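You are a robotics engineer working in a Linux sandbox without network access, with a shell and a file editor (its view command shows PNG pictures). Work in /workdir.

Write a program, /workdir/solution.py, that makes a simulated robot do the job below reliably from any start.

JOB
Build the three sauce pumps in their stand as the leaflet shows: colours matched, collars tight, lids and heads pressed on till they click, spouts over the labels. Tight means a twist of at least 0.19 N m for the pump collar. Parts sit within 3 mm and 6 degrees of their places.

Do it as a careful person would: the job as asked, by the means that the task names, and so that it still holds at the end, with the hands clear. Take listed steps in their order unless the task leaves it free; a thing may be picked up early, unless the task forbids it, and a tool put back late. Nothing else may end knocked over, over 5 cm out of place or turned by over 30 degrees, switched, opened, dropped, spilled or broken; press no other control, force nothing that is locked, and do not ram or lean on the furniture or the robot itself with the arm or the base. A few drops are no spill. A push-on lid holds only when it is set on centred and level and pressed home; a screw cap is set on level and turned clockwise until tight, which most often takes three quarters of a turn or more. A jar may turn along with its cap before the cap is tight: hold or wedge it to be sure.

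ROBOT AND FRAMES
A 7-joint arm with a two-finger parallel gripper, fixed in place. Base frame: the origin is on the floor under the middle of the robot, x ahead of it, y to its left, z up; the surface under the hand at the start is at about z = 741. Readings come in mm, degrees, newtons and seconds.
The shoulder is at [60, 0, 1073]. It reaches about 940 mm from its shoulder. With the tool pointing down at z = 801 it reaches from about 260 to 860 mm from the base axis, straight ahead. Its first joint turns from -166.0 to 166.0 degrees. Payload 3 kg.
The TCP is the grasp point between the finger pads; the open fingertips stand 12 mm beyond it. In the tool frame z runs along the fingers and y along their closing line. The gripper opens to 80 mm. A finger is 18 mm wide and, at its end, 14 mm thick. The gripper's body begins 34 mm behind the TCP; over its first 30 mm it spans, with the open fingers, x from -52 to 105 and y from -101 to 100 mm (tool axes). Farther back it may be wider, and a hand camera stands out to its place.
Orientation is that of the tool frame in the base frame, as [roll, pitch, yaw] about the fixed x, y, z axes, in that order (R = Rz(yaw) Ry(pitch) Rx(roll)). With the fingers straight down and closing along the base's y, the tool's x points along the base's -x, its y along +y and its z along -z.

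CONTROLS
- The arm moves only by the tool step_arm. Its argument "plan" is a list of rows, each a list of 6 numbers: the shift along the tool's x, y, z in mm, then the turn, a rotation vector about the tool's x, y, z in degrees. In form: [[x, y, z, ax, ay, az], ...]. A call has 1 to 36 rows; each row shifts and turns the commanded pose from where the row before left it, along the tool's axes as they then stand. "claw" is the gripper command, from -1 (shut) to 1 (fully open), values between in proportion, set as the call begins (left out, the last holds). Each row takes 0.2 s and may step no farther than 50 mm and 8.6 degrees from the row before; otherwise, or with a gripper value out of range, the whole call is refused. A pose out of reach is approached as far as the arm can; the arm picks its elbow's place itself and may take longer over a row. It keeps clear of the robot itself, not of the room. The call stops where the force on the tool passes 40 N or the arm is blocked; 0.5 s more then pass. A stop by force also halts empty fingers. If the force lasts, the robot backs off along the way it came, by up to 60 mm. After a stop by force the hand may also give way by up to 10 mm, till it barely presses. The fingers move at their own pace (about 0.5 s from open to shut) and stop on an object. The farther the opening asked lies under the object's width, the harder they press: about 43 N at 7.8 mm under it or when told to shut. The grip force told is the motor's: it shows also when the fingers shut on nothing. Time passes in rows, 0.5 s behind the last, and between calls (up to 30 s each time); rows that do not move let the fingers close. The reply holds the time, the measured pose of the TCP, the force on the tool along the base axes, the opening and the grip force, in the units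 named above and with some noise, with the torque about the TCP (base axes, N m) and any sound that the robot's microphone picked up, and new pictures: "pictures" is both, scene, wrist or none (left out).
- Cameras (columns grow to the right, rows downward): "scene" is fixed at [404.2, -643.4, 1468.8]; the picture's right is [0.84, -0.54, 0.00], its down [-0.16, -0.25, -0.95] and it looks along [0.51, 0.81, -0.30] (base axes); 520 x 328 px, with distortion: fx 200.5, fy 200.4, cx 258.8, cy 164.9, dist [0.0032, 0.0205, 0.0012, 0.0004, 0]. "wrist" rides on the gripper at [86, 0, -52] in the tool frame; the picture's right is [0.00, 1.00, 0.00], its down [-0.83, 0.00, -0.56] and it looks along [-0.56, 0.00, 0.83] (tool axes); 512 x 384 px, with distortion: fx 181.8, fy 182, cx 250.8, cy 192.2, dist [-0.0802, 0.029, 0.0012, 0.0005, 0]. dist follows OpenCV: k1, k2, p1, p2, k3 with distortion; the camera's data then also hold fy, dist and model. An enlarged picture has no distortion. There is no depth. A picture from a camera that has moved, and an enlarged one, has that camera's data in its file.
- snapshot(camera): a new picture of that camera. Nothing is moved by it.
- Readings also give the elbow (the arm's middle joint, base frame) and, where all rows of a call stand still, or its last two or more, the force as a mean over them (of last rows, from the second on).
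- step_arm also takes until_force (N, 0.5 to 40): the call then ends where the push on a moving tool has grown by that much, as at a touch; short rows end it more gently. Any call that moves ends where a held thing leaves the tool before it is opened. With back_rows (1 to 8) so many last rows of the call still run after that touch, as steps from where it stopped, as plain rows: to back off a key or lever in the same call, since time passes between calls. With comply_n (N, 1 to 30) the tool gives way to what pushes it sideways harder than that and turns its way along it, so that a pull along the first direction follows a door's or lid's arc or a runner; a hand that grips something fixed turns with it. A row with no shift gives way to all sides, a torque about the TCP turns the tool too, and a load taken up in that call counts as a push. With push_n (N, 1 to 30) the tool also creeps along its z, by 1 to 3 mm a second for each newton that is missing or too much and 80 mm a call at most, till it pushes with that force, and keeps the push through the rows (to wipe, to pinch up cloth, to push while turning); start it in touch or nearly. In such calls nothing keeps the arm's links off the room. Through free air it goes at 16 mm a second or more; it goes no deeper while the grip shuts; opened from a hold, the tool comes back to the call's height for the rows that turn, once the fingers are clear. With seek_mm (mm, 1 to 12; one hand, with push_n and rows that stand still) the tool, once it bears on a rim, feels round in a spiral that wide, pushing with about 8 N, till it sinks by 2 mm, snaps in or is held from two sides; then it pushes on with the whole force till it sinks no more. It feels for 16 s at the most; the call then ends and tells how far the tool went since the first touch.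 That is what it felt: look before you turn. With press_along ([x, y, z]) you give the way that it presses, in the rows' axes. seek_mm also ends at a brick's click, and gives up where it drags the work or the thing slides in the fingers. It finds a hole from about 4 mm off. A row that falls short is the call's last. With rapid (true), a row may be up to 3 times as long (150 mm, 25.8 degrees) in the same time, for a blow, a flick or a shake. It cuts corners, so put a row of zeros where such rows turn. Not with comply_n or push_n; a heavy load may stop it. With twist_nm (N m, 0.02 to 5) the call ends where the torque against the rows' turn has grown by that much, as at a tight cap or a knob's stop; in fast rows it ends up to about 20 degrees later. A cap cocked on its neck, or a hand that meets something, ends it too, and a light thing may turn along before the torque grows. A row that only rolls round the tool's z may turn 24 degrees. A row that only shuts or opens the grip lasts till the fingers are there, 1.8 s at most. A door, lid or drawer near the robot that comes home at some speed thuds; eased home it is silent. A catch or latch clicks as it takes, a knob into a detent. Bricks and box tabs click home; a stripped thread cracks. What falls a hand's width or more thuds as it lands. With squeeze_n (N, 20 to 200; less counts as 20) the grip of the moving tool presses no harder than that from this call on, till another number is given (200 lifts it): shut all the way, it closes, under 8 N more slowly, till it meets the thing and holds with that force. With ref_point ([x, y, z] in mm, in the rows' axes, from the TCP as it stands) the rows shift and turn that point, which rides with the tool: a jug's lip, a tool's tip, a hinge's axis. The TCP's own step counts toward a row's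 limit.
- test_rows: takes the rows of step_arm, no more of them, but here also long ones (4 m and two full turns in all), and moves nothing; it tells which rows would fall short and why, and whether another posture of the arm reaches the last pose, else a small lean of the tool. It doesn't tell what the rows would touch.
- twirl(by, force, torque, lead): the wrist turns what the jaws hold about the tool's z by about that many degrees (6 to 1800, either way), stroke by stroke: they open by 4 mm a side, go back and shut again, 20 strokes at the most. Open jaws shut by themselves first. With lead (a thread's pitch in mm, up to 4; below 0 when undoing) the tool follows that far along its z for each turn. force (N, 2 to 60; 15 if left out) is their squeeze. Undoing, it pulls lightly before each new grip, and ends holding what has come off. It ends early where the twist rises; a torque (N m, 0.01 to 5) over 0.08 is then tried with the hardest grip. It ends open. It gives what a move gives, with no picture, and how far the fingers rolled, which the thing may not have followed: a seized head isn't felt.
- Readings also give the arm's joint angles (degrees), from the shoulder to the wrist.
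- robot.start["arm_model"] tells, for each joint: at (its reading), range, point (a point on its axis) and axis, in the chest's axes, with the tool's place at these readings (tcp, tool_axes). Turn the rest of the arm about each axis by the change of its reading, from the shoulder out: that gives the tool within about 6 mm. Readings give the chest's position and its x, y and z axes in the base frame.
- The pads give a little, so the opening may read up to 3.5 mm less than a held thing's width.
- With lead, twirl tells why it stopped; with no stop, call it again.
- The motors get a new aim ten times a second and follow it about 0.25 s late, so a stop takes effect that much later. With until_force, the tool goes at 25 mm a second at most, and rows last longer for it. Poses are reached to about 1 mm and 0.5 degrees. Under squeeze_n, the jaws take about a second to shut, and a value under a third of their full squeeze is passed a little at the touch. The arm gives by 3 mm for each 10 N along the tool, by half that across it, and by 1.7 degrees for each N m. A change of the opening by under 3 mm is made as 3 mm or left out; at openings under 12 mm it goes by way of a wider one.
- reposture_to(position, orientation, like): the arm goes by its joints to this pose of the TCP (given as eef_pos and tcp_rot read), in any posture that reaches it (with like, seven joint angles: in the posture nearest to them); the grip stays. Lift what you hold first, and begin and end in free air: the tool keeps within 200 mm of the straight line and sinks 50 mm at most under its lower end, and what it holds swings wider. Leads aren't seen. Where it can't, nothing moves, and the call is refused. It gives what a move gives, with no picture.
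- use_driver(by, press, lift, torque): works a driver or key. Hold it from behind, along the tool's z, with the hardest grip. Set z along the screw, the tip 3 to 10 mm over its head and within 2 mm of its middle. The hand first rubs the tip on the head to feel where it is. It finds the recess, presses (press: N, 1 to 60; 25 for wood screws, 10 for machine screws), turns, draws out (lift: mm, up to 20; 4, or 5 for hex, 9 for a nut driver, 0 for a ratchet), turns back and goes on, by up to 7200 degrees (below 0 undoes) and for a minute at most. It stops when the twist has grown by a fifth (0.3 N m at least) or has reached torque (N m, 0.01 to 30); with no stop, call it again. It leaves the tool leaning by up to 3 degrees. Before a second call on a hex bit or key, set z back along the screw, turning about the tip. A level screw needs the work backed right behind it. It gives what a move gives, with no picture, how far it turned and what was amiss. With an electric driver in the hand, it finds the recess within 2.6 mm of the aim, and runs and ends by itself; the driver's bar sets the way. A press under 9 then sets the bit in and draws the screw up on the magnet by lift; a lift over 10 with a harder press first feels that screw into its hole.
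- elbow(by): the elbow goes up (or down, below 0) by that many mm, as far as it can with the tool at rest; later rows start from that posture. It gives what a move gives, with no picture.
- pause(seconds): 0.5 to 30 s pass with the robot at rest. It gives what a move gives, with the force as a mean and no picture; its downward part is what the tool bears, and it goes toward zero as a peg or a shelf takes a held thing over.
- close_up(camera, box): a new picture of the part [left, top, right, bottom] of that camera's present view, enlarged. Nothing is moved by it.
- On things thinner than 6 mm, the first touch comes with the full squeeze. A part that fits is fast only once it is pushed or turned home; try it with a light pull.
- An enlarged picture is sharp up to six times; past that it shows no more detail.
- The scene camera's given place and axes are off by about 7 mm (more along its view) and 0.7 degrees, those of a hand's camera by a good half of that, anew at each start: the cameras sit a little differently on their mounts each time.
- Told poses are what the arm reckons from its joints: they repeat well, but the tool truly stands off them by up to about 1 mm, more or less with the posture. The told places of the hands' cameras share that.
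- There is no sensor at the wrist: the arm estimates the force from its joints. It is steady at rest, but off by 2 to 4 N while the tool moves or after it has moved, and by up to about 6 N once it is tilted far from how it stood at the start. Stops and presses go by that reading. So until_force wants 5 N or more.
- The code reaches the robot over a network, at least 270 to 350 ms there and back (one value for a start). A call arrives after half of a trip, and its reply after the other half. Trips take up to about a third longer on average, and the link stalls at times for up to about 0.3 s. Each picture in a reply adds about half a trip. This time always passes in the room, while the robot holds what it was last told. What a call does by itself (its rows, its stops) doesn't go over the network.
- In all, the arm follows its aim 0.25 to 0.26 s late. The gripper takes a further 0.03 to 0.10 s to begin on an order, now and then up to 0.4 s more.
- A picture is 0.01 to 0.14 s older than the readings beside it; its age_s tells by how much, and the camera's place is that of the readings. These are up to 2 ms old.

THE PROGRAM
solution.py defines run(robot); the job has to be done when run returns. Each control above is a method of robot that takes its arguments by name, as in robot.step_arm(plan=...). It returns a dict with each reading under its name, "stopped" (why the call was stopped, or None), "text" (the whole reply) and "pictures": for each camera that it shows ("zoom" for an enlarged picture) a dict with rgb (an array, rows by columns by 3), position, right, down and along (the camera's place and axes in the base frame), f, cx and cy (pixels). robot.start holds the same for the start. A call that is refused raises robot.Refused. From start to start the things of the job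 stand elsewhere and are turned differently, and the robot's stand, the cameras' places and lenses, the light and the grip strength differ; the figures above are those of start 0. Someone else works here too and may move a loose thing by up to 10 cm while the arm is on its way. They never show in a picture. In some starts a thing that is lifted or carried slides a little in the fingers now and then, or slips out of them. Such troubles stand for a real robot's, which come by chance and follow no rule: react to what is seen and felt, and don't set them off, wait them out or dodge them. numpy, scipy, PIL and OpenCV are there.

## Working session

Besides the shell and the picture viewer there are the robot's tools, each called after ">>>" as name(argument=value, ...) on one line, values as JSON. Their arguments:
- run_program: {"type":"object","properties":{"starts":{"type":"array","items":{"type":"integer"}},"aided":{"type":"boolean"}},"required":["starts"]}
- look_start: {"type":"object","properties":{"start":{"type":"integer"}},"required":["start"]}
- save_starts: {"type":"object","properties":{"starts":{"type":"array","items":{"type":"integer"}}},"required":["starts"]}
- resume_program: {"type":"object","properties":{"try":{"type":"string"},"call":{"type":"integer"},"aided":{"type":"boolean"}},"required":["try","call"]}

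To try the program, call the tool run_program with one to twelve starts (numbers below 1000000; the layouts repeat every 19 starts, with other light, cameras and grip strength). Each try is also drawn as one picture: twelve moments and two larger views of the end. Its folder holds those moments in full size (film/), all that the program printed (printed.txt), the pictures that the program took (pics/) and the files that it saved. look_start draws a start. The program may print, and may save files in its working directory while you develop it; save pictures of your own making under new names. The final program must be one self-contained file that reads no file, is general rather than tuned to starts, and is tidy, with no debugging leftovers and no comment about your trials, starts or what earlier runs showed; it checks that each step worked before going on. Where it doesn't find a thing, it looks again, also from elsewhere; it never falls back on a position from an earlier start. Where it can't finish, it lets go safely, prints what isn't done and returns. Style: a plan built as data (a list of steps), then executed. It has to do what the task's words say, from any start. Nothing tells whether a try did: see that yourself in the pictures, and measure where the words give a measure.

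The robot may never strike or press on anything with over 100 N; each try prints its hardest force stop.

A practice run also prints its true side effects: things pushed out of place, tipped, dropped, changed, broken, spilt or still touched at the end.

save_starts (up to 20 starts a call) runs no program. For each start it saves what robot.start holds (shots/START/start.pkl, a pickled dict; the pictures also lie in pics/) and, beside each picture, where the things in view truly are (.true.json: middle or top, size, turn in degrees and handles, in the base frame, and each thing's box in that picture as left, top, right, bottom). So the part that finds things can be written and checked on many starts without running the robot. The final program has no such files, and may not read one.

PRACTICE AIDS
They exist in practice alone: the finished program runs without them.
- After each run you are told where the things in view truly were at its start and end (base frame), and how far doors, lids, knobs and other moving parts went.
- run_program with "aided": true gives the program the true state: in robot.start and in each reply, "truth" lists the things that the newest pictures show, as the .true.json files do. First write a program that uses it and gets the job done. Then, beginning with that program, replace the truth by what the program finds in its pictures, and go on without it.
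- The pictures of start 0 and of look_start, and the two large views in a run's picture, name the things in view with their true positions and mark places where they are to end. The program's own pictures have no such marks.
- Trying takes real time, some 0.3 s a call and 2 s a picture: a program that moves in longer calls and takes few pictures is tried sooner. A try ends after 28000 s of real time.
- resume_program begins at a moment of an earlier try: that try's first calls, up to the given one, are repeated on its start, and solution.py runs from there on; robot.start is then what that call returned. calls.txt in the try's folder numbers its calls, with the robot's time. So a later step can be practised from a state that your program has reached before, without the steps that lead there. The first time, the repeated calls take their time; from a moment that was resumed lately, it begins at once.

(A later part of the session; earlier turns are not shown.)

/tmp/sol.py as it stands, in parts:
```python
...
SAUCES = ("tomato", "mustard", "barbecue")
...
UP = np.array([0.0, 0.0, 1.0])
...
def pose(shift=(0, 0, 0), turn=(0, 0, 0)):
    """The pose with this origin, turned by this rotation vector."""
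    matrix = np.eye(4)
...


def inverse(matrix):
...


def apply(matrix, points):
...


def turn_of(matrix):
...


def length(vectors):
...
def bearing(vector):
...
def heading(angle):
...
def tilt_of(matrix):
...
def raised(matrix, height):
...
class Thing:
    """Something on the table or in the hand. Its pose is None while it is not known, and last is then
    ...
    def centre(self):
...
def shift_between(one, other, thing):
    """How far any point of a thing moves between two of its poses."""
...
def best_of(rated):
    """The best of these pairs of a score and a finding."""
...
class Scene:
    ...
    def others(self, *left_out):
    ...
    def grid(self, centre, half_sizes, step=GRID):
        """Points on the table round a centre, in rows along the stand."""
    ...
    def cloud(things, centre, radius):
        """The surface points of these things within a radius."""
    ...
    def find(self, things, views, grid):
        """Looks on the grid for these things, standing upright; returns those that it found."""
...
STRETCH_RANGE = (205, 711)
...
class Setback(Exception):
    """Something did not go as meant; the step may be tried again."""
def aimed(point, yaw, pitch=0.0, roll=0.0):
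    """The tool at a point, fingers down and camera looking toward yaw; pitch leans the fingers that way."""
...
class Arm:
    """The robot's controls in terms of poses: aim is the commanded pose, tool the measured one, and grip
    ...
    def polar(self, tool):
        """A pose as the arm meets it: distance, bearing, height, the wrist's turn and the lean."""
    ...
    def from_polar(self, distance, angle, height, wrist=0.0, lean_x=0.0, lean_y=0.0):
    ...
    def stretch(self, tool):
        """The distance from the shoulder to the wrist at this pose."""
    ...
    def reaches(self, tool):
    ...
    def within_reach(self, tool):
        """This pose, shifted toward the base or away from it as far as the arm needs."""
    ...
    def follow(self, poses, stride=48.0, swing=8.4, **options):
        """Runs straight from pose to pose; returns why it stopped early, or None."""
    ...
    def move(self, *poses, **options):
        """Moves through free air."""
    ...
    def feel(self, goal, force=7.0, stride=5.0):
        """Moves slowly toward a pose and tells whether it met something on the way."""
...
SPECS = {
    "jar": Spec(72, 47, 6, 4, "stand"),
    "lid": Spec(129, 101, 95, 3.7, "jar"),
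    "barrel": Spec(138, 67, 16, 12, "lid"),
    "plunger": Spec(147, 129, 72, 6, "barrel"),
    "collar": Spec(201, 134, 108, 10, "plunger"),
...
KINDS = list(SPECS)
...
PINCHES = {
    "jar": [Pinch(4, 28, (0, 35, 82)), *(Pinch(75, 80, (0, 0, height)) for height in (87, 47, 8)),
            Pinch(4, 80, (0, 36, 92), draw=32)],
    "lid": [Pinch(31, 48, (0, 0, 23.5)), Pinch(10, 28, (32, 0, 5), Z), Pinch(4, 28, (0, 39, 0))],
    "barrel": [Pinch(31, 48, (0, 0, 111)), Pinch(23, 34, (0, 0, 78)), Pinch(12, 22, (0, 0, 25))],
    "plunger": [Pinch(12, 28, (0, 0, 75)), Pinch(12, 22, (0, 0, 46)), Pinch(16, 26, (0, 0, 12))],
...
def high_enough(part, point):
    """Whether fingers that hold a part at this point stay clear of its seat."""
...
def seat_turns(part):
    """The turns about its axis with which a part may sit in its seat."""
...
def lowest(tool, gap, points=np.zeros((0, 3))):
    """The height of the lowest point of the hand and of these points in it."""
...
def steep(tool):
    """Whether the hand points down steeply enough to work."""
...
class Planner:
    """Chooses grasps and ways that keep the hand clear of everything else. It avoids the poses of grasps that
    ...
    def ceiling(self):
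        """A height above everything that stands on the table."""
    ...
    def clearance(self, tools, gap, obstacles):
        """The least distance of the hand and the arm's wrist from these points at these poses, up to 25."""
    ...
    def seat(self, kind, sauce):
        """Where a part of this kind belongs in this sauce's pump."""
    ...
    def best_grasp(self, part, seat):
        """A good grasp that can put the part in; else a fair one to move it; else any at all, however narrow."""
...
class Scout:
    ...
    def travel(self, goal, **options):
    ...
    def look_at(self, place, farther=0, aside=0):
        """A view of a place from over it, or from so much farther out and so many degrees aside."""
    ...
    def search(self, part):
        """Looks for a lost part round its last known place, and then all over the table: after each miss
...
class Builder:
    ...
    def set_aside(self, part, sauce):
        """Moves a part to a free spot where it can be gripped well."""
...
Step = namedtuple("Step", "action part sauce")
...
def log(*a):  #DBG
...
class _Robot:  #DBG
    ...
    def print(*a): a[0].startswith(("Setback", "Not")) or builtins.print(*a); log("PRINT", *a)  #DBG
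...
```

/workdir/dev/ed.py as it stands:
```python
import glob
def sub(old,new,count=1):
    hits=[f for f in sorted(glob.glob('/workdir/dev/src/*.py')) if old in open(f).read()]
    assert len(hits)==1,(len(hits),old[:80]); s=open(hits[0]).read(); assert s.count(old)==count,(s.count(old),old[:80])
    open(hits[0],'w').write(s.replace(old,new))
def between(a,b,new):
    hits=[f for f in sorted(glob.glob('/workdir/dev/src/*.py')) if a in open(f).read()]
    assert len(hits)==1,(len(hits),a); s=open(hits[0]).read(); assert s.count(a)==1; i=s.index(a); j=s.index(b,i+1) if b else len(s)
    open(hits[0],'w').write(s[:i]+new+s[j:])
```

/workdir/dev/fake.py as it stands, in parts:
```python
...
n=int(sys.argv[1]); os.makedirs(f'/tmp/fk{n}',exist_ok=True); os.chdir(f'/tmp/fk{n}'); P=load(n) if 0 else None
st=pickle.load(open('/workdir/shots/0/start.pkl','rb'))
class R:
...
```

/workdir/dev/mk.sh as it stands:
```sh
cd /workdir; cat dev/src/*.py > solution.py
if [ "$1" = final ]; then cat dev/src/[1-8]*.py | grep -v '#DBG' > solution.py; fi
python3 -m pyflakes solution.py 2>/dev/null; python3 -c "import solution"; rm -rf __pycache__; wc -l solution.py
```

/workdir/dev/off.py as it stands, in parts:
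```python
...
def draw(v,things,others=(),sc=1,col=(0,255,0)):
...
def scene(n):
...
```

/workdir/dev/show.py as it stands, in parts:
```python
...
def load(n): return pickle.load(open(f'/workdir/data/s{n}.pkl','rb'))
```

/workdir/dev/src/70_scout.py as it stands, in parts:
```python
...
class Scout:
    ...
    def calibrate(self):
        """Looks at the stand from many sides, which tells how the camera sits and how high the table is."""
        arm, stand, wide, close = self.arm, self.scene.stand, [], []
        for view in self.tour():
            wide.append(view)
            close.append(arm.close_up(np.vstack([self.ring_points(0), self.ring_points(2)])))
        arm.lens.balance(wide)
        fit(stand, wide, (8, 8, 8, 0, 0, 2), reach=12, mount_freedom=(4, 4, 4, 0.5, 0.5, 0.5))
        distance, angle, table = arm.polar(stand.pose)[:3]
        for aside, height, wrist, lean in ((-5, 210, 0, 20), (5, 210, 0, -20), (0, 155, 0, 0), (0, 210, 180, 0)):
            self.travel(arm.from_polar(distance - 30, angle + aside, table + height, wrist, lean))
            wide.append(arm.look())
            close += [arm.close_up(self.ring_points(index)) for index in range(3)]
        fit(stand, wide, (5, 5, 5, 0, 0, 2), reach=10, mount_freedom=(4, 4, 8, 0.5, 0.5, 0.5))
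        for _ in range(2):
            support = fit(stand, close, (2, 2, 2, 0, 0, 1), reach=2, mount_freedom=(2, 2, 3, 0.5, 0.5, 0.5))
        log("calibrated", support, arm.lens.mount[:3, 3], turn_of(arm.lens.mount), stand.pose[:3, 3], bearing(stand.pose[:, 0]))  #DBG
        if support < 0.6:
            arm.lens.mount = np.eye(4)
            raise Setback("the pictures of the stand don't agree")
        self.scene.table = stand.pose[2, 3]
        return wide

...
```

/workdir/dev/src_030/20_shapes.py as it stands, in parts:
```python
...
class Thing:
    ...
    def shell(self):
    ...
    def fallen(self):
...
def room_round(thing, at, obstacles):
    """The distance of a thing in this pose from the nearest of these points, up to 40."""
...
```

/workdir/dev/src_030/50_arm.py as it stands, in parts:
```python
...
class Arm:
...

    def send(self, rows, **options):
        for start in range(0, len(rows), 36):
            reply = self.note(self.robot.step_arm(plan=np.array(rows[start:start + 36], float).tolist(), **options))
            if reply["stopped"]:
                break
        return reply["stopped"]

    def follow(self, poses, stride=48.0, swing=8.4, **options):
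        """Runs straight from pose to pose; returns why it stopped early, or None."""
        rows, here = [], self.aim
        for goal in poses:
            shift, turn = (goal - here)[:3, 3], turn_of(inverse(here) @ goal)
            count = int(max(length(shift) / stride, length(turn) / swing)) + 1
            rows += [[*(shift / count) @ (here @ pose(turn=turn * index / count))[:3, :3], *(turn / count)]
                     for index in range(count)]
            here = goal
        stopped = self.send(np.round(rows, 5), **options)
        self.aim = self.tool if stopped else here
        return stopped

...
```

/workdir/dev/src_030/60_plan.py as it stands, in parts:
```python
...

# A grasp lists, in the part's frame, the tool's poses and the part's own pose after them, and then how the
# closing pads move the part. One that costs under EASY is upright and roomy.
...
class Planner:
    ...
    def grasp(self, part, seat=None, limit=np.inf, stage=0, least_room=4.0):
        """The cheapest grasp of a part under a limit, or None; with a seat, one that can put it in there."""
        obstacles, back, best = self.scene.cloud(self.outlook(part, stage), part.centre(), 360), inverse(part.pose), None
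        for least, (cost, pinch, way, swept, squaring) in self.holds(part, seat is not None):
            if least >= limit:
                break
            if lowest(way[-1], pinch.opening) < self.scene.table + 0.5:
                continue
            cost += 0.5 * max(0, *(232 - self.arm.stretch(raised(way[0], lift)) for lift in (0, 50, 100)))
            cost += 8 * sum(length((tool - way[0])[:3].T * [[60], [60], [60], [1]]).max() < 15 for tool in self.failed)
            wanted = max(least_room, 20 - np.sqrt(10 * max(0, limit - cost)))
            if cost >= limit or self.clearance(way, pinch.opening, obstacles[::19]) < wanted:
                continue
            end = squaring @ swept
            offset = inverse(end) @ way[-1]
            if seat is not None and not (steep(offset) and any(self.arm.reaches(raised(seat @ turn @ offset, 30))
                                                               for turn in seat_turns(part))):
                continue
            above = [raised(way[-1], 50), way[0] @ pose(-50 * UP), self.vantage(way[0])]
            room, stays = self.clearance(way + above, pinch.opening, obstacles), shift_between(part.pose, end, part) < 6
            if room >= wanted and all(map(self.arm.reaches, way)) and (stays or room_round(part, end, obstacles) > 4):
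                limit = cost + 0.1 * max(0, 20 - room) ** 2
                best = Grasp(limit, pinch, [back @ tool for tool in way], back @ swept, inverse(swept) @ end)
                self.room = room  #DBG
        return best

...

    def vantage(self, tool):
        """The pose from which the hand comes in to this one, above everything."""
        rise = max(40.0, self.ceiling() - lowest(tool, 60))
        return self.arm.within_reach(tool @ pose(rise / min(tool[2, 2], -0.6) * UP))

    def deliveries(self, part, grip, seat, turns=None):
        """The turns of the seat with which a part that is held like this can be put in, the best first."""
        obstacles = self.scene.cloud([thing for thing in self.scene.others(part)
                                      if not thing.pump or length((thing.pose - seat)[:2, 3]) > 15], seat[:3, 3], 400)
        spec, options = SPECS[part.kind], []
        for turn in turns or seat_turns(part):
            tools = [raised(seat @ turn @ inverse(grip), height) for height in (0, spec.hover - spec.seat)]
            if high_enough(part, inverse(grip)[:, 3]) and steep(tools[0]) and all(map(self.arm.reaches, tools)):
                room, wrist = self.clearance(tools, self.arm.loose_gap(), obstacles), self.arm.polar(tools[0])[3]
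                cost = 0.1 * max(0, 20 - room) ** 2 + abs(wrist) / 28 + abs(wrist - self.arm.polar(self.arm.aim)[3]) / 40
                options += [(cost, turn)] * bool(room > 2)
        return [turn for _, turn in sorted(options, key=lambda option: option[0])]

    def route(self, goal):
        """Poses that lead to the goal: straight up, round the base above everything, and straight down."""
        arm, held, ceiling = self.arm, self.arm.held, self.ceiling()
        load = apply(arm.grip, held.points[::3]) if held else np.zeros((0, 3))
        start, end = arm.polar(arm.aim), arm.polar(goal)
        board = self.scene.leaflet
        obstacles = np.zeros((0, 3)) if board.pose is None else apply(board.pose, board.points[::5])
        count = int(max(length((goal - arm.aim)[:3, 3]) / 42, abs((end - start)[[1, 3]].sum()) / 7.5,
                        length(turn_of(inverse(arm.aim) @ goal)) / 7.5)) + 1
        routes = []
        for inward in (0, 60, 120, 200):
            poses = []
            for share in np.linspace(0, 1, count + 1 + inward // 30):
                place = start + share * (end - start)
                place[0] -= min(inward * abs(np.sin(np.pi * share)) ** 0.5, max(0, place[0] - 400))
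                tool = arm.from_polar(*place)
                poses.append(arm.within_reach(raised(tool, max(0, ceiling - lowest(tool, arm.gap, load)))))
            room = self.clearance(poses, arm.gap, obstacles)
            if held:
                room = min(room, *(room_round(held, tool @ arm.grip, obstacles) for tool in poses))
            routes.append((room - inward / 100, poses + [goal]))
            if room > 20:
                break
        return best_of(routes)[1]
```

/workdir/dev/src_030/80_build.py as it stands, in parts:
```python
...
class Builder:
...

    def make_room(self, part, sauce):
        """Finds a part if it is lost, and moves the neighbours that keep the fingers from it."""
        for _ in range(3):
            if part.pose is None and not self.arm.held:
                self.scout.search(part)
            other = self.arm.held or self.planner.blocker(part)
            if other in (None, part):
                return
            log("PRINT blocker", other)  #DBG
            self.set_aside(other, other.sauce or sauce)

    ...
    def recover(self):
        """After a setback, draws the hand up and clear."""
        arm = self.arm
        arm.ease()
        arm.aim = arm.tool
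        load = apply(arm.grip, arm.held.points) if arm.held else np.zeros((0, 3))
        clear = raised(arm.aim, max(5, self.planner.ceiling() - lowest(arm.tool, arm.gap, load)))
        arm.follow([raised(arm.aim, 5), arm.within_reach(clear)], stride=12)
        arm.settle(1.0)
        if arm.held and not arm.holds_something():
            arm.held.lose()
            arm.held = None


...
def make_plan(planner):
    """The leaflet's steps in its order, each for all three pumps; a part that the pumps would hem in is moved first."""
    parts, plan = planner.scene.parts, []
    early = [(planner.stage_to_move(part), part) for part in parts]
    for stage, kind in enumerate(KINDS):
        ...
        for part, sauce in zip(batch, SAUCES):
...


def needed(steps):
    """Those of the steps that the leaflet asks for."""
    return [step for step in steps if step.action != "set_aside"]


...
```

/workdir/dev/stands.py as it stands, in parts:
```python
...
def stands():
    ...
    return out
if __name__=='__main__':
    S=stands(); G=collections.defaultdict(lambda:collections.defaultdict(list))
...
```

>>> save_starts(starts=[278,279,280,281,282,283,284,285,286,287,288,289,290,291,292,293,294,295,296,297])

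```text
shots/278: start.pkl, pics/000_scene.true.json, pics/000_wrist.true.json
shots/279: start.pkl, pics/000_scene.true.json, pics/000_wrist.true.json
shots/280: start.pkl, pics/000_scene.true.json, pics/000_wrist.true.json
shots/281: start.pkl, pics/000_scene.true.json, pics/000_wrist.true.json
shots/282: start.pkl, pics/000_scene.true.json, pics/000_wrist.true.json
shots/283: start.pkl, pics/000_scene.true.json, pics/000_wrist.true.json
shots/284: start.pkl, pics/000_scene.true.json, pics/000_wrist.true.json
shots/285: start.pkl, pics/000_scene.true.json, pics/000_wrist.true.json
shots/286: start.pkl, pics/000_scene.true.json, pics/000_wrist.true.json
shots/287: start.pkl, pics/000_scene.true.json, pics/000_wrist.true.json
shots/288: start.pkl, pics/000_scene.true.json, pics/000_wrist.true.json
shots/289: start.pkl, pics/000_scene.true.json, pics/000_wrist.true.json
shots/290: start.pkl, pics/000_scene.true.json, pics/000_wrist.true.json
shots/291: start.pkl, pics/000_scene.true.json, pics/000_wrist.true.json
shots/292: start.pkl, pics/000_scene.true.json, pics/000_wrist.true.json
shots/293: start.pkl, pics/000_scene.true.json, pics/000_wrist.true.json
shots/294: start.pkl, pics/000_scene.true.json, pics/000_wrist.true.json
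shots/295: start.pkl, pics/000_scene.true.json, pics/000_wrist.true.json
shots/296: start.pkl, pics/000_scene.true.json, pics/000_wrist.true.json
shots/297: start.pkl, pics/000_scene.true.json, pics/000_wrist.true.json
```

```bash
cd /workdir/dev; python stands.py | sed -E 's/[0-9]+:(7[0-9][0-9])/\1/g'
```

```text
0 (507,514,-50) 764,766,760,765,766,758,763
1 (541,507,-63) 759,754,765,756,761,772,773
2 (503,525,-53) 761,756  (504,525,-53) 765,760,757,768
3 (659,140,80) 768,768,763,765,761  (584,621,125) 773,771  (443,631,125) 756,754
4 (340,483,-44) 768,764,758,759,760,764
5 (514,469,-52) 764,757,760,759,764  (696,-32,-97) 771,771
6 (384,508,-48) 773,771,761,755  (383,508,-48) 762,762,766,760,772
7 (506,376,-45) 762,759,762,755  (576,378,-45) 771,771,770
8 (395,496,-39) 772,759,770,759,764  (466,503,-39) 756  (396,495,-39) 769  (473,432,-39) 763
9 (546,441,-51) 763,760,770,758,761,760,760
10 (583,286,-88) 772,764,760,766,768,772,756,764,769,758,754,762,754,756,767
11 (486,496,-41) 770,760,757,759,757,770,771,769,765
12 (517,463,-36) 773,763,756,767,772,764,755,770,758
13 (516,563,125) 757,761,761,769,767,757,763,760,762,772
14 (493,441,-42) 755,761,755,755,760  (602,110,-87) 769,770
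15 (532,488,-48) 764,763,762,768,772,755,758,771,764,771,765,773,765,764
16 (479,500,-50) 756,771,771,757,771,762,768,767
17 (203,593,-40) 761,762,762,765,765,757,769  (356,464,-40) 755,773
18 (672,104,-80) 761,772,762,762,761,764,754,770,761,764
```

```bash
cd /workdir; d=runs/031_start131; n=$(grep -m1 "STEP install mustard head" $d/log.txt | awk '{print $1}'); awk -v n=$n '$1>=n && $1<=n+24' $d/log.txt | cut -c1-190 | head -24; awk -v n=$n '$1>=n && $1<=n+20' $d/moves.txt | sed -E 's/ F\[.*\] T\[[^]]*\]//' | cut -c1-200
```

```text
 555 STEP install mustard head mustard
 555 grasp 18.88 17.09 3 [308.6 34.7 746.5 -30.6 0.0 -0.0]
 558 confirm True [273.9 173.3 731.5] [0.08 0.57] 0.00 0.94
 560 confirm True [274.1 173.6 731.5] [0.12 0.36] 0.00 0.95
 565 swept 0.93 [-8.3 -1.4 0.0] [0.0 0.0 10.8]
 567 closed 29.10 [-0.50 -0.40 -0.50]
 569 grip 132 0.87 [1.5 -0.5 15.2] [0.7 -1.7 -0.8] [-0.9 1.1 2.1]
 570    > step_arm ['out of reach, approached as far as the arm can: row 1 (row 1: joint 4 at its end (1 is at the shoulder); short'] 29.10
 570 PRINT Setback: the arm fell short of its aim
 571    > step_arm ["out of reach, approached as far as the arm can: row 1 (row 1: the arm would meet the robot's body; short by 4."] 29.10
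 572    > step_arm ['out of reach, approached as far as the arm can: row 1 (row 1: joint 4 at its end (1 is at the shoulder); short'] 29.10
 572 PRINT Setback: the arm fell short of its aim
 573    > step_arm ["out of reach, approached as far as the arm can: row 1 (row 1: the arm would meet the robot's body; short by 5."] 29.10
 574    > step_arm ['out of reach, approached as far as the arm can: row 1 (row 1: joint 4 at its end (1 is at the shoulder); short'] 29.10
 574 PRINT Setback: the arm fell short of its aim
 575    > step_arm ["out of reach, approached as far as the arm can: row 1 (row 1: the arm would meet the robot's body; short by 5."] 29.10
 576    > step_arm ['out of reach, approached as far as the arm can: row 1 (row 1: joint 4 at its end (1 is at the shoulder); short'] 29.10
 576 PRINT Setback: the arm fell short of its aim
 577    > step_arm ["out of reach, approached as far as the arm can: row 1 (row 1: the arm would meet the robot's body; short by 5."] 29.10
 578    > step_arm ['out of reach, approached as far as the arm can: row 1 (row 1: joint 4 at its end (1 is at the shoulder); short'] 29.10
 578 PRINT Setback: the arm fell short of its aim
 579    > step_arm ["out of reach, approached as far as the arm can: row 1 (row 1: the arm would meet the robot's body; short by 5."] 29.10
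555 step_arm 4 {} 899.4 [272.3, 536.7, 944.0] [179.3, -1.4, 70.2] 44.5 q[47.0, 14.5, 22.1, 121.3, -8.6, 44.1, -175.7]
556 step_arm 35 {'claw': 1} 907.8 [314.5, 175.4, 935.3] [-179.9, 0.3, -175.9] 79.6 q[21.2, -30.8, 16.7, 170.5, 13.0, 39.7, 21.5]
559 step_arm 31 {'until_force': 7.0} 916.1 [314.8, 174.7, 786.5] [-179.8, 0.2, -175.3] 79.6 q[21.5, 8.4, 5.9, 169.1, -26.0, 2.7, 48.6]
561 step_arm 1 {'claw': 0.10000000000000009} 918.2 [315.2, 175.9, 786.8] [-179.8, 0.2, -174.8] 43.5 q[21.3, 8.5, 6.1, 169.0, -26.0, 2.7, 48.2]
562 step_arm 10 {'until_force': 7.0} 921.0 [314.9, 175.7, 747.1] [-179.8, 0.2, -174.8] 43.5 q[37.2, 19.6, -10.0, 165.7, -30.6, -6.0, 53.1]
563 step_arm 13 {'until_force': 7.0} 924.6 [253.7, 170.5, 747.6] [-180.0, -0.2, -174.9] 43.5 q[51.3, 19.0, -16.2, 174.0, -23.9, -13.2, 54.2]
564 step_arm 3 {} 926.0 [268.8, 171.7, 747.6] [180.0, -0.2, -174.8] 43.5 q[47.6, 19.0, -14.9, 172.0, -25.9, -11.3, 53.7]
566 step_arm 1 {'until_force': 7.0} 927.9 [266.8, 171.0, 747.5] [-180.0, -0.2, -174.9] 43.5 q[48.1, 19.0, -15.2, 172.3, -25.6, -11.6, 53.7]
567 step_arm 1 {'claw': -1.0} 929.2 [266.8, 171.1, 747.5] [-180.0, -0.2, -174.9] 29.1 q[48.1, 19.0, -15.2, 172.3, -25.6, -11.6, 53.7]
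568 step_arm 4 {} 930.9 [266.4, 171.4, 778.8] [-179.9, -0.1, -174.9] 29.1 q[40.4, 8.7, -11.9, 173.8, -38.5, -2.8, 61.9]
570 step_arm 14 {} 934.6 [267.4, 172.1, 792.4] [-180.0, -0.2, -174.8] 29.1 q[5.5, 5.0, 20.4, 173.9, -45.2, 2.3, 65.8]
571 step_arm 13 {} 935.7 [267.7, 172.0, 793.5] [-180.0, -0.2, -174.9] 29.1 q[4.4, 4.5, 22.0, 174.2, -43.0, 2.4, 64.2]
572 step_arm 14 {} 936.8 [267.7, 172.0, 793.4] [-180.0, -0.2, -174.9] 29.1 q[4.4, 4.6, 22.0, 174.2, -43.1, 2.4, 64.2]
573 step_arm 13 {} 937.8 [267.7, 172.0, 793.4] [-180.0, -0.2, -174.9] 29.1 q[4.4, 4.6, 22.0, 174.2, -43.1, 2.4, 64.2]
574 step_arm 14 {} 938.9 [267.7, 172.0, 793.4] [-180.0, -0.2, -174.9] 29.1 q[4.4, 4.6, 22.0, 174.2, -43.1, 2.4, 64.2]
575 step_arm 13 {} 940.0 [267.7, 172.0, 793.4] [-180.0, -0.2, -174.9] 29.1 q[4.4, 4.6, 22.0, 174.2, -43.1, 2.4, 64.2]
```

```bash
cd /workdir/dev; cat > variants.py <<'E'
from off import *
from stands import stands
S=stands(); seen=[]; SH=np.array([60,0,1073.])
for n in sorted(S):
    s=[t for t in S[n] if t['name']=='sauce stand'][0]; c=np.array(s['centre'])
    if any(k==n%19 and length(c[:2]-o[:2])<5 for k,o in seen): continue
    seen.append((n%19,c)); table,top,L=pickle.load(open(f'/workdir/data/scene{n%19}.pkl','rb'))
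    if n>18:
        T=pose((*c[:2],s['foot_top_z'][0]),s['yaw']*UP)@inverse(L[0][2])
        L=[(k,sa,None if p is None else T@p) for k,sa,p in L]; table=L[0][2][2,3]; top=apply(T,np.c_[top,0*top[:,0]])[:,:2]
        pickle.dump((table,top,L),open(f'/workdir/data/scene{n}.pkl','wb'))
    P=[Thing(k,sa,p) for k,sa,p in L[4:]]
    f=max(P,key=lambda t:length(t.centre()-SH)); c=min(P,key=lambda t:length((t.pose[:3,3]-SH)[:2]))
    g=max((t for t in P if t.kind!='jar'),key=lambda t:length(t.centre()-SH))
    print(n,n%19,f"far {f.kind} {length(f.centre()-SH):.0f}; {g.kind} {length(g.centre()-SH):.0f}; near {c.kind} {length((c.pose[:3,3]-SH)[:2]):.0f} (base {length(c.centre()[:2]):.0f})")
E
python variants.py
```

```text
0 0 far jar 893; collar 810; near barrel 400 (base 428)
1 1 far jar 919; head 882; near head 444 (base 500)
2 2 far jar 845; lid 792; near lid 381 (base 428)
3 3 far jar 869; lid 751; near head 283 (base 333)
4 4 far jar 892; head 789; near plunger 350 (base 399)
5 5 far jar 899; collar 883; near barrel 414 (base 447)
6 6 far barrel 868; barrel 868; near plunger 370 (base 425)
7 7 far lid 880; lid 880; near barrel 310 (base 351)
8 8 far barrel 869; barrel 869; near head 369 (base 395)
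9 9 far collar 917; collar 917; near head 395 (base 443)
10 10 far jar 953; barrel 795; near plunger 289 (base 348)
11 11 far jar 892; lid 843; near head 427 (base 465)
12 12 far lid 884; lid 884; near head 381 (base 413)
13 13 far jar 870; head 806; near head 417 (base 475)
14 14 far barrel 858; barrel 858; near barrel 421 (base 436)
15 15 far jar 952; head 901; near head 430 (base 472)
16 16 far jar 919; collar 863; near head 413 (base 467)
17 17 far jar 907; head 831; near head 309 (base 314)
18 18 far jar 901; lid 857; near head 386 (base 466)
121 7 far lid 938; lid 938; near barrel 360 (base 407)
131 17 far lid 831; lid 831; near head 275 (base 326)
204 14 far barrel 826; barrel 826; near head 350 (base 416)
233 5 far jar 868; collar 858; near barrel 388 (base 448)
250 3 far jar 968; lid 956; near head 497 (base 540)
255 8 far barrel 899; barrel 899; near head 403 (base 440)
269 3 far jar 973; lid 847; near head 403 (base 433)
3010 8 far lid 854; lid 854; near head 346 (base 391)
```

```bash
cd /workdir/dev; cat pr.py | head -20 | cut -c1-200; cat > rng.py <<'E'
from off import *
st=pickle.load(open('/workdir/shots/0/start.pkl','rb'))
class R:
    start=st
    def snapshot(s,camera): return st
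def setup(n):
    arm=Arm(R()); sc=scene(n); return arm,sc,Planner(arm,sc)
if __name__=='__main__':
  for kind in sys.argv[1:]:
    arm,sc,pl=setup(0)
    for t in sc.parts+sc.racks: t.pose=None
    p=[t for t in sc.parts if t.kind==kind][1]; o=[]
    for d in [230,245,260,275,290,850,865,880,895,910,925,940,955,970]:
        p.pose=pose(arm.shoulder*[1,1,0]+d*heading(0)+sc.table*UP,-80*UP)
        g=pl.best_grasp(p,pl.seat(kind,'mustard'))
        o.append(f"{d}({length(p.centre()-arm.shoulder):.0f}):"+(f"{g.cost:.0f}/p{PINCHES[kind].index(g.pinch)}/{180-tilt_of(p.pose@g.way[-1]):.0f}" if g else '-'))
    print(kind,' '.join(o))
E
python rng.py jar lid barrel collar head; echo 121 131 204 233 250 255 269 3010 | tr ' ' '\n' | xargs -P2 -I{} sh -c 'echo {} $(python fake.py {} | tail -2) $(grep "Setback\|UNREACH" /tmp/fk{}/log.txt | cut -c5-75 | sed "s/UNREACH.*/UNREACH/" | uniq -c | head -5)'
```

```text
from mc import *
import cProfile,pstats,signal
kind,tilt=sys.argv[1].split(':'); rng=np.random.default_rng(1)
def go():
    for i in range(int(sys.argv[2])):
        sc,arm,pl,part,sauce=setup(i%19,kind,rng); t0=time.time()
        if place(sc,part,rng,float(tilt),(40,100)): print(i,solve(sc,arm,pl,part,sauce),round(time.time()-t0),flush=True)
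def h(*a): raise TimeoutError
signal.signal(signal.SIGALRM,h); signal.alarm(250); p=cProfile.Profile()
try: p.runcall(go)
except TimeoutError: pass
import io; s=io.StringIO(); pstats.Stats(p,stream=s).sort_stats('cumtime').print_stats('sol.py',12); print('\n'.join(l[:110] for l in s.getvalue().split('\n') if 'sol.py' in l))
jar 230(367):24/p0/12 245(377):19/p0/12 260(387):14/p0/6 275(397):7/p0/0 290(408):2/p0/0 850(897):13/p0/6 865(911):19/p0/12 880(925):25/p0/18 895(940):31/p0/24 910(954):37/p0/30 925(968):43/p0/36 940(983):81/p4/30 955(997):- 970(1011):-
lid 230(394):29/p0/24 245(403):26/p0/18 260(413):23/p0/18 275(422):17/p0/12 290(432):15/p0/6 850(908):29/p0/24 865(922):35/p0/30 880(936):51/p0/42 895(951):- 910(965):- 925(979):- 940(993):- 955(1007):- 970(1022):-
barrel 230(360):29/p0/24 245(369):26/p0/18 260(379):23/p0/18 275(390):17/p0/12 290(401):15/p0/6 850(894):23/p0/18 865(908):29/p0/24 880(922):35/p0/30 895(937):41/p0/36 910(951):- 925(965):- 940(980):- 955(994):- 970(1009):-
collar 230(394):29/p0/24 245(403):26/p0/18 260(413):23/p0/18 275(422):17/p0/12 290(432):15/p0/6 850(908):29/p0/24 865(922):39/p0/30 880(936):51/p0/42 895(951):- 910(965):- 925(979):- 940(993):- 955(1007):- 970(1022):-
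head 230(383):29/p0/24 245(391):27/p0/18 260(400):23/p0/18 275(409):18/p0/12 290(418):15/p0/0 850(888):29/p0/24 865(902):40/p0/30 880(916):61/p0/42 895(930):74/p5/24 910(944):91/p5/36 925(958):- 940(972):- 955(986):- 970(1000):-
131 The three pumps are built. 1690 432 3 UNREACH
204 The three pumps are built. 1689 432
121 The three pumps are built. 1746 457 5 PRINT Setback: there is no room to grip the mustard lid
233 The three pumps are built. 1709 428
255 The three pumps are built. 1693 432
269 The three pumps are built. 1696 433
3010 The three pumps are built. 1748 433
250 3361 735 12 PRINT Setback: the barbecue jar needs a new grip 2 PRINT Setback: the barrel needs a new grip 1 UNREACH 6 PRINT Setback: the collar needs a new grip 53 UNREACH
```

```bash
cd /workdir/dev; sed -n '/^def hand_boxes/,$p' src/20_shapes.py; grep -n '"stand"' -A8 src/20_shapes.py | head -24; cat > p.py <<'E'
from ed import *
sub('''    def send(self, rows, **options):''','''    def climb(self, tool, height):
        """Poses that lead up from this one by a height, within the arm's reach."""
        return [self.within_reach(raised(tool, rise)) for rise in np.linspace(0, height, int(height / 45) + 2)[1:]]

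    def send(self, rows, **options):''')
sub('''        return best_of(routes)[1]
''','''        poses = best_of(routes)[1]
        return arm.climb(arm.aim, (poses[0] - arm.aim)[2, 3]) + poses[1:]
''')
sub('''        clear = raised(arm.aim, max(5, self.planner.ceiling() - lowest(arm.tool, arm.gap, load)))
        arm.follow([raised(arm.aim, 5), arm.within_reach(clear)], stride=12)
''','''        rise = max(5, self.planner.ceiling() - lowest(arm.tool, arm.gap, load))
        arm.follow([raised(arm.aim, 5), *arm.climb(arm.aim, rise)], stride=12)
''')
sub('''            cost += 0.5 * max(0, *(232 - self.arm.stretch(raised(way[0], lift)) for lift in (0, 50, 100)))
''','''            cost += 0.5 * max(0, *(232 - self.arm.stretch(raised(tool, lift)) for tool in way for lift in (0, 50, 100)))
''')
sub('''            if seat is not None and not (steep(offset) and any(self.arm.reaches(raised(seat @ turn @ offset, 30))
                                                               for turn in seat_turns(part))):
                continue
            above = [raised(way[-1], 50), way[0]''','''            if seat is not None and not any(self.way_in(part, seat @ turn @ offset) for turn in seat_turns(part)):
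                continue
            above = [*self.arm.climb(way[-1], 50), way[0]''')
sub('''        spec, options = SPECS[part.kind], []
        for turn in turns or seat_turns(part):
            tools = [raised(seat @ turn @ inverse(grip), height) for height in (0, spec.hover - spec.seat)]
            if high_enough(part, inverse(grip)[:, 3]) and steep(tools[0]) and all(map(self.arm.reaches, tools)):
''','''        options = []
        for turn in turns or seat_turns(part):
            tools = self.way_in(part, seat @ turn @ inverse(grip))
            if tools and high_enough(part, inverse(grip)[:, 3]):
''')
sub('''    def deliveries(self, part''','''    def way_in(self, part, tool):
        """This pose of the tool, which has a part in its seat, and the one over it; None if the arm can't take them."""
        tools = [tool, raised(tool, SPECS[part.kind].hover - SPECS[part.kind].seat)]
        return tools if steep(tool) and all(map(self.arm.reaches, tools)) else None

    def deliveries(self, part''')
sub('''# A grasp lists, in''','''# For what may have to be drawn nearer: beyond which distance from the shoulder, to which one, and where the
# fingertips bear on it, as a radius and a height. The stand is drawn by its rings, and only where that suffices
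# with less than 5 cm.
Draw = namedtuple("Draw", "beyond goal radius height")
DRAWS = {"stand": Draw(790, 776, 26, 39), "lid": Draw(860, 825, 33, 8)}
FARTHEST_STAND = 820

# A grasp lists, in''')
sub('''    def vantage(self, tool):''','''    def drawing(self, thing, sauce):
        """The pose of the tool whose shut fingers bear on a thing that is too far out, and the shift that draws it
        within easy reach; None if there is no need or no way."""
        foot = thing.pose if thing.kind == "lid" else raised(self.seat("jar", sauce), -SPECS["jar"].seat)
        draw, (distance, away) = DRAWS[thing.kind], self.arm.polar(foot)[:2]
        if distance < draw.beyond or thing.fallen():
            return None
        obstacles, options = self.scene.cloud(self.scene.others(thing), thing.centre(), 450), []
        for aside, lean in itertools.product(range(-30, 31, 15) if thing.kind == "lid" else [0], range(12, 49, 6)):
            outward, span = heading(away + aside), (distance - draw.goal) / np.cos(np.radians(aside))
            tool = aimed(foot[:3, 3] - draw.radius * outward + draw.height * UP, away + 180, -lean) @ pose((9, 0, -12))
            shifts = [pose(-share * span * outward) for share in (0, 0.5, 1)]
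            if self.arm.reaches(raised(tool, -6)):
                room = min(self.clearance([shift @ tool for shift in shifts], 0, obstacles),
                           *(room_round(thing, shift @ thing.pose, obstacles) for shift in shifts))
                options.append((room - 0.2 * abs(aside) - 0.1 * lean, (tool, shifts[-1])))
        return best_of(options)[1]

    def vantage(self, tool):''')
sub('''    def make_room(self, part, sauce):
        """Finds a part if it is lost, and moves the neighbours that keep the fingers from it."""
        for _ in range(3):
            if part.pose is None and not self.arm.held:
                self.scout.search(part)
''','''    def draw_near(self, thing, sauce):
        """Draws a lid, or the stand by this sauce's ring, within easy reach with the shut fingers."""
        arm, scene = self.arm, self.scene
        for _ in range(3):
            drawing = self.planner.drawing(thing, sauce)
            if not drawing:
                return
            tool, shift = drawing
            for part in scene.others(thing):
                if part.kind in KINDS and not part.pump and room_round(thing, shift @ thing.pose, part.shell()) < 10:
                    self.set_aside(part, part.sauce or sauce)
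            self.scout.travel(self.planner.vantage(raised(tool, 30)), claw=-1)
            arm.move(raised(tool, 30), stride=25)
            if arm.feel(raised(tool, -4), stride=3):
                arm.follow([raised(arm.aim, -1.5)])
            log("draw", (arm.tool - tool)[:3, 3], arm.force, arm.polar(tool), shift[:3, 3])  #DBG
            arm.feel(shift @ arm.aim, force=25)
            log("drawn", (arm.tool - tool)[:3, 3], arm.force)  #DBG
            arm.move(raised(arm.aim, 30), stride=10)
            if not scene.find([thing], [self.scout.look_at(thing.centre())], scene.grid(thing.centre(), (125, 125))):
                raise Setback(f"the {thing} is not where it was drawn")
            log("now", thing.quality, arm.polar(thing.pose)[:2], thing.pose[:3, 3], bearing(thing.pose[:, 0]))  #DBG

    def make_room(self, part, sauce):
        """Finds a part if it is lost, brings it within reach and moves the neighbours that keep the fingers from it."""
        for _ in range(3):
            if part.pose is None and not self.arm.held:
                self.scout.search(part)
            if part.kind in DRAWS and not self.arm.held:
                self.draw_near(part, sauce)
''')
sub('''    parts, plan = planner.scene.parts, []
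''','''    stand, parts, plan = planner.scene.stand, planner.scene.parts, []
    distances = {sauce: planner.arm.polar(planner.seat("jar", sauce))[0] for sauce in SAUCES}
    if max(distances.values()) > DRAWS["stand"].beyond and distances[SAUCES[1]] < FARTHEST_STAND:
        plan += [Step("draw_near", stand, sauce) for sauce in sorted(SAUCES[::2], key=distances.get, reverse=True)]
''')
sub('''step.action != "set_aside"]''','''step.action not in ("set_aside", "draw_near")]''')
sub('''arm.from_polar(distance - 30, angle''','''arm.from_polar(min(distance - 30, 760), angle''')
E
python p.py; sh mk.sh; python rng.py head; for n in 131 3; do python fake.py $n; grep -c UNREACH /tmp/fk$n/log.txt; grep -A1 "STEP install mustard head" /tmp/fk$n/log.txt; done; grep -n "def fallen" -A4 src/20_shapes.py; grep -m3 "STEP install.*lid" ../runs/031_start121/log.txt
```

```text
def hand_boxes(gap):
    """The low and high corners of the hand's boxes in the tool frame; those that the camera sees come first."""
    half = gap / 2
    return np.sort([((-9.5, side * half, -34), (9.5, side * (half + 15), 12)) for side in (-1, 1)]
                   + [((-11, side * half, -34), (11, side * (half + 27), -10)) for side in (-1, 1)]
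                   + [((-24, -101, -60), (24, 101, -34)), ((-33, -104, -110), (33, 104, -55)),
                      ((73, -15, -110), (105, 15, -36)), ((0, -15, -110), (105, 15, -68)),
                      ((-52, -15, -110), (-24, 15, -34)), ((-60, -90, -270), (60, 60, -95))], axis=1)


def box_distance(low, high, points):
    outside = np.maximum(low - points, points - high)
    return length(np.maximum(outside, 0)) + np.minimum(outside.max(-1), 0)


119:    if kind == "stand":
120-        return [Block((-170, -56, 0), (170, 56, 45), solid=False)] + [
121-            Turned([(43, 46, paint), (42, 47), (40, 47), (39, 46.2), (39, 33.6, "plain"), (43, 33.6)],
122-                   pose((RING_PITCH * (index - 1), 0, 0))) for index, paint in enumerate(SAUCES)]
123-    if kind == "rack":
124-        return [Block((-90, -30, 0), (90, 30, 30), "wood")]
125-    if kind == "leaflet":
126-        return [Block((-211, 0, -3), (211, 400, 0), "white", pose(turn=(61, 0, 0)))]
127-    outline = {
2170 solution.py
head 230(383):29/p0/24 245(391):27/p0/18 260(400):23/p0/18 275(409):18/p0/12 290(418):15/p0/0 850(888):29/p0/24 865(902):40/p0/30 880(916):61/p0/42 895(930):74/p5/24 910(944):91/p5/36 925(958):- 940(972):- 955(986):- 970(1000):-
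The three pumps are built.
1725 430
30
 382 STEP install mustard head mustard
 382 grasp 23.48 25.00 1 [275.6 39.0 747.0 -74.8 0.0 -0.0]
The three pumps are built.
1628 428
25
 382 STEP install mustard head mustard
 382 grasp 34.28 8.45 1 [283.5 2.0 759.6 25.8 0.0 -0.0]
171:    def fallen(self):
172-        return tilt_of(self.pose) > 15
173-
174-    def lose(self):
175-        self.last, self.pose = self.centre(), None
 103 STEP install tomato lid tomato
 121 STEP install barbecue lid barbecue
 139 STEP install mustard lid mustard
```

```bash
cd /workdir/dev; for n in 131 3; do grep UNREACH /tmp/fk$n/log.txt | awk 'NR%4==1' | cut -c1-80; echo; done; grep -h "STEP install mustard head" -A1 ../runs/030_start117/log.txt; n=$(grep -m1 "STEP install mustard head" ../runs/030_start117/log.txt | awk '{print $1}'); awk -v n=$n '$1>=n && $1<=n+16' ../runs/030_start117/moves.txt | sed -E 's/ F\[.*\] T\[[^]]*\]//' | cut -c1-200; python - <<'E'
import pickle
print(pickle.load(open('/workdir/shots/0/start.pkl','rb'))['arm_model']['range'])
E
```

```text
 387 UNREACH [285.2 39.0 920.4 -74.8 0.0 -0.0] 204.48
 387 UNREACH [283.8 39.0 901.0 -74.8 0.0 -0.0] 198.85
 387 UNREACH [282.4 39.0 881.7 -74.8 0.0 -0.0] 194.99
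 387 UNREACH [281.0 39.0 862.3 -74.8 0.0 -0.0] 193.01
 387 UNREACH [279.7 39.0 843.0 -74.8 0.0 -0.0] 192.98
 387 UNREACH [278.3 39.0 823.6 -74.8 0.0 -0.0] 194.88
 387 UNREACH [276.9 39.0 804.3 -74.8 0.0 -0.0] 198.68
 387 UNREACH [275.6 39.0 784.9 -74.8 0.0 -0.0] 204.25

 386 UNREACH [283.5 2.0 923.5 25.7 -0.0 0.0] 203.91
 386 UNREACH [283.5 2.0 904.1 25.7 -0.0 0.0] 199.30
 386 UNREACH [283.5 2.0 884.8 25.7 -0.0 0.0] 196.49
 386 UNREACH [283.5 2.0 865.4 25.7 -0.0 0.0] 195.57
 386 UNREACH [283.5 2.0 846.1 25.7 -0.0 0.0] 196.56
 386 UNREACH [283.5 2.0 826.7 25.7 -0.0 0.0] 199.43
 386 UNREACH [283.5 2.0 807.3 25.8 -0.0 0.0] 204.11

 538 STEP install mustard head mustard
 538 grasp 26.71 16.67 3 [293.1 1.5 756.4 -13.7 0.0 -0.0]
538 step_arm 4 {} 833.0 [639.1, 35.3, 953.6] [179.5, -1.7, -173.9] 44.8 q[12.3, 14.5, -9.2, 117.7, 3.6, 49.8, -5.2]
539 step_arm 9 {'claw': 1} 836.3 [353.2, 8.3, 944.6] [-179.9, 0.1, 167.8] 79.8 q[7.0, -35.5, -6.8, 172.7, -6.0, 42.6, 18.0]
542 step_arm 31 {'until_force': 7.0} 844.4 [352.3, 8.5, 795.8] [180.0, -0.1, 168.4] 79.8 q[50.7, 6.6, -36.4, 170.5, 43.4, 5.8, -17.1]
544 step_arm 1 {'claw': 0.10000000000000009} 846.4 [352.2, 7.6, 795.9] [180.0, -0.1, 169.2] 43.8 q[50.5, 6.6, -36.4, 170.7, 43.0, 5.7, -17.8]
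545 step_arm 10 {'until_force': 7.0} 849.2 [351.8, 7.9, 757.9] [-179.9, -0.1, 169.1] 43.8 q[31.5, 18.4, -11.8, 161.5, 80.4, 3.7, -49.3]
546 step_arm 7 {'until_force': 7.0} 851.6 [320.7, 13.7, 758.0] [-179.9, -0.1, 169.2] 43.8 q[31.5, 17.7, -8.2, 162.8, 96.4, 2.5, -61.8]
547 step_arm 3 {} 853.0 [334.9, 11.3, 758.2] [-179.9, -0.1, 169.2] 43.8 q[30.7, 17.8, -9.0, 162.5, 88.3, 2.7, -55.3]
549 step_arm 1 {'until_force': 7.0} 854.7 [335.0, 9.6, 757.5] [180.0, -0.1, 169.1] 43.8 q[30.4, 18.1, -9.0, 162.1, 89.1, 2.8, -56.4]
550 step_arm 1 {'claw': -1.0} 856.0 [335.1, 9.7, 757.5] [180.0, -0.1, 169.2] 28.7 q[30.4, 18.1, -9.0, 162.2, 89.0, 2.8, -56.4]
551 step_arm 4 {} 857.6 [335.4, 9.6, 790.1] [-179.9, -0.1, 169.1] 28.7 q[41.4, 7.0, -24.0, 171.6, 52.9, 3.5, -24.5]
553 step_arm 25 {} 865.8 [660.1, 141.8, 949.6] [179.9, 1.5, -42.1] 28.7 q[62.6, 32.5, -55.5, 108.6, 33.2, 57.4, -146.0]
554 elbow 0 {'by': 200} 867.6 [660.5, 141.1, 949.5] [179.9, 1.4, -42.2] 28.7 q[35.4, 21.7, -24.2, 109.9, 12.6, 51.7, -133.1]
[[-164.0, 164.0], [-99.0, 99.0], [-164.0, 164.0], [6.0, 174.0], [-164.0, 164.0], [-33.0, 179.0], [-209.0, 119.0]]
```

```bash
cd /workdir/dev; cat > p.py <<'E'
from ed import *
between('''    def climb(self''','''    def send(self''','''    def skirting(self, poses):
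        """These poses, with more between them where the straight way leads too close to the shoulder."""
        for here, goal in zip([self.aim, *poses], poses):
            shift, turn = (goal - here)[:3, 3], turn_of(inverse(here) @ goal)
            for share in np.linspace(0, 1, int(length(shift) / 25) + 2)[1:-1]:
                between = pose(share * shift) @ here @ pose(turn=share * turn)
                if self.stretch(between) < STRETCH_RANGE[0]:
                    yield self.within_reach(between)
            yield goal

''')
sub('''        for goal in poses:
            shift, turn''','''        for goal in self.skirting(poses):
            shift, turn''')
sub('''        poses = best_of(routes)[1]
        return arm.climb(arm.aim, (poses[0] - arm.aim)[2, 3]) + poses[1:]
''','''        return best_of(routes)[1]
''')
sub('''        rise = max(5, self.planner.ceiling() - lowest(arm.tool, arm.gap, load))
        arm.follow([raised(arm.aim, 5), *arm.climb(arm.aim, rise)], stride=12)
''','''        clear = raised(arm.aim, max(5, self.planner.ceiling() - lowest(arm.tool, arm.gap, load)))
        arm.follow([raised(arm.aim, 5), arm.within_reach(clear)], stride=12)
''')
sub('''            above = [*self.arm.climb(way[-1], 50), way[0] @ pose(-50 * UP), self.vantage(way[0])]
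            room, stays = self.clearance(way + above, pinch.opening, obstacles), shift_between(part.pose, end, part) < 6
            if room >= wanted and all(map(self.arm.reaches, way)) and (stays or room_round(part, end, obstacles) > 4):
''','''            close = [*way, way[0] @ pose(-38 * UP), raised(way[-1], 32)]
            above = [self.arm.within_reach(raised(way[-1], 90)), self.vantage(way[0])]
            room, stays = self.clearance(close + above, pinch.opening, obstacles), shift_between(part.pose, end, part) < 6
            if room >= wanted and all(map(self.arm.reaches, close)) and (stays or room_round(part, end, obstacles) > 4):
''')
E
python p.py; sh mk.sh; python rng.py head lid plunger; for n in 131 3 10; do python fake.py $n; grep UNREACH /tmp/fk$n/log.txt | head -3; grep -A1 "STEP install mustard head" /tmp/fk$n/log.txt; done
```

```text
2176 solution.py
head 230(383):29/p0/24 245(391):27/p0/18 260(400):23/p0/18 275(409):18/p0/12 290(418):15/p0/0 850(888):29/p0/24 865(902):40/p0/30 880(916):61/p0/42 895(930):74/p5/24 910(944):91/p5/36 925(958):- 940(972):- 955(986):- 970(1000):-
lid 230(394):29/p0/24 245(403):26/p0/18 260(413):23/p0/18 275(422):17/p0/12 290(432):15/p0/6 850(908):29/p0/24 865(922):35/p0/30 880(936):51/p0/42 895(951):- 910(965):- 925(979):- 940(993):- 955(1007):- 970(1022):-
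plunger 230(367):29/p0/24 245(377):26/p0/18 260(387):23/p0/18 275(397):17/p0/12 290(407):15/p0/6 850(897):23/p0/18 865(911):29/p0/24 880(925):35/p0/30 895(940):47/p0/42 910(954):- 925(968):- 940(983):- 955(997):- 970(1011):-
The three pumps are built.
1724 430
 382 STEP install mustard head mustard
 382 grasp 27.58 24.05 1 [275.6 39.0 753.2 -74.8 -3.1 11.6]
The three pumps are built.
1632 428
 382 STEP install mustard head mustard
 382 grasp 34.28 8.45 1 [283.5 2.0 759.6 25.8 0.0 -0.0]
The three pumps are built.
1680 428
 364 STEP install mustard head mustard
 364 grasp 20.24 14.53 1 [454.1 20.6 763.5 -8.6 -1.8 -11.9]
```

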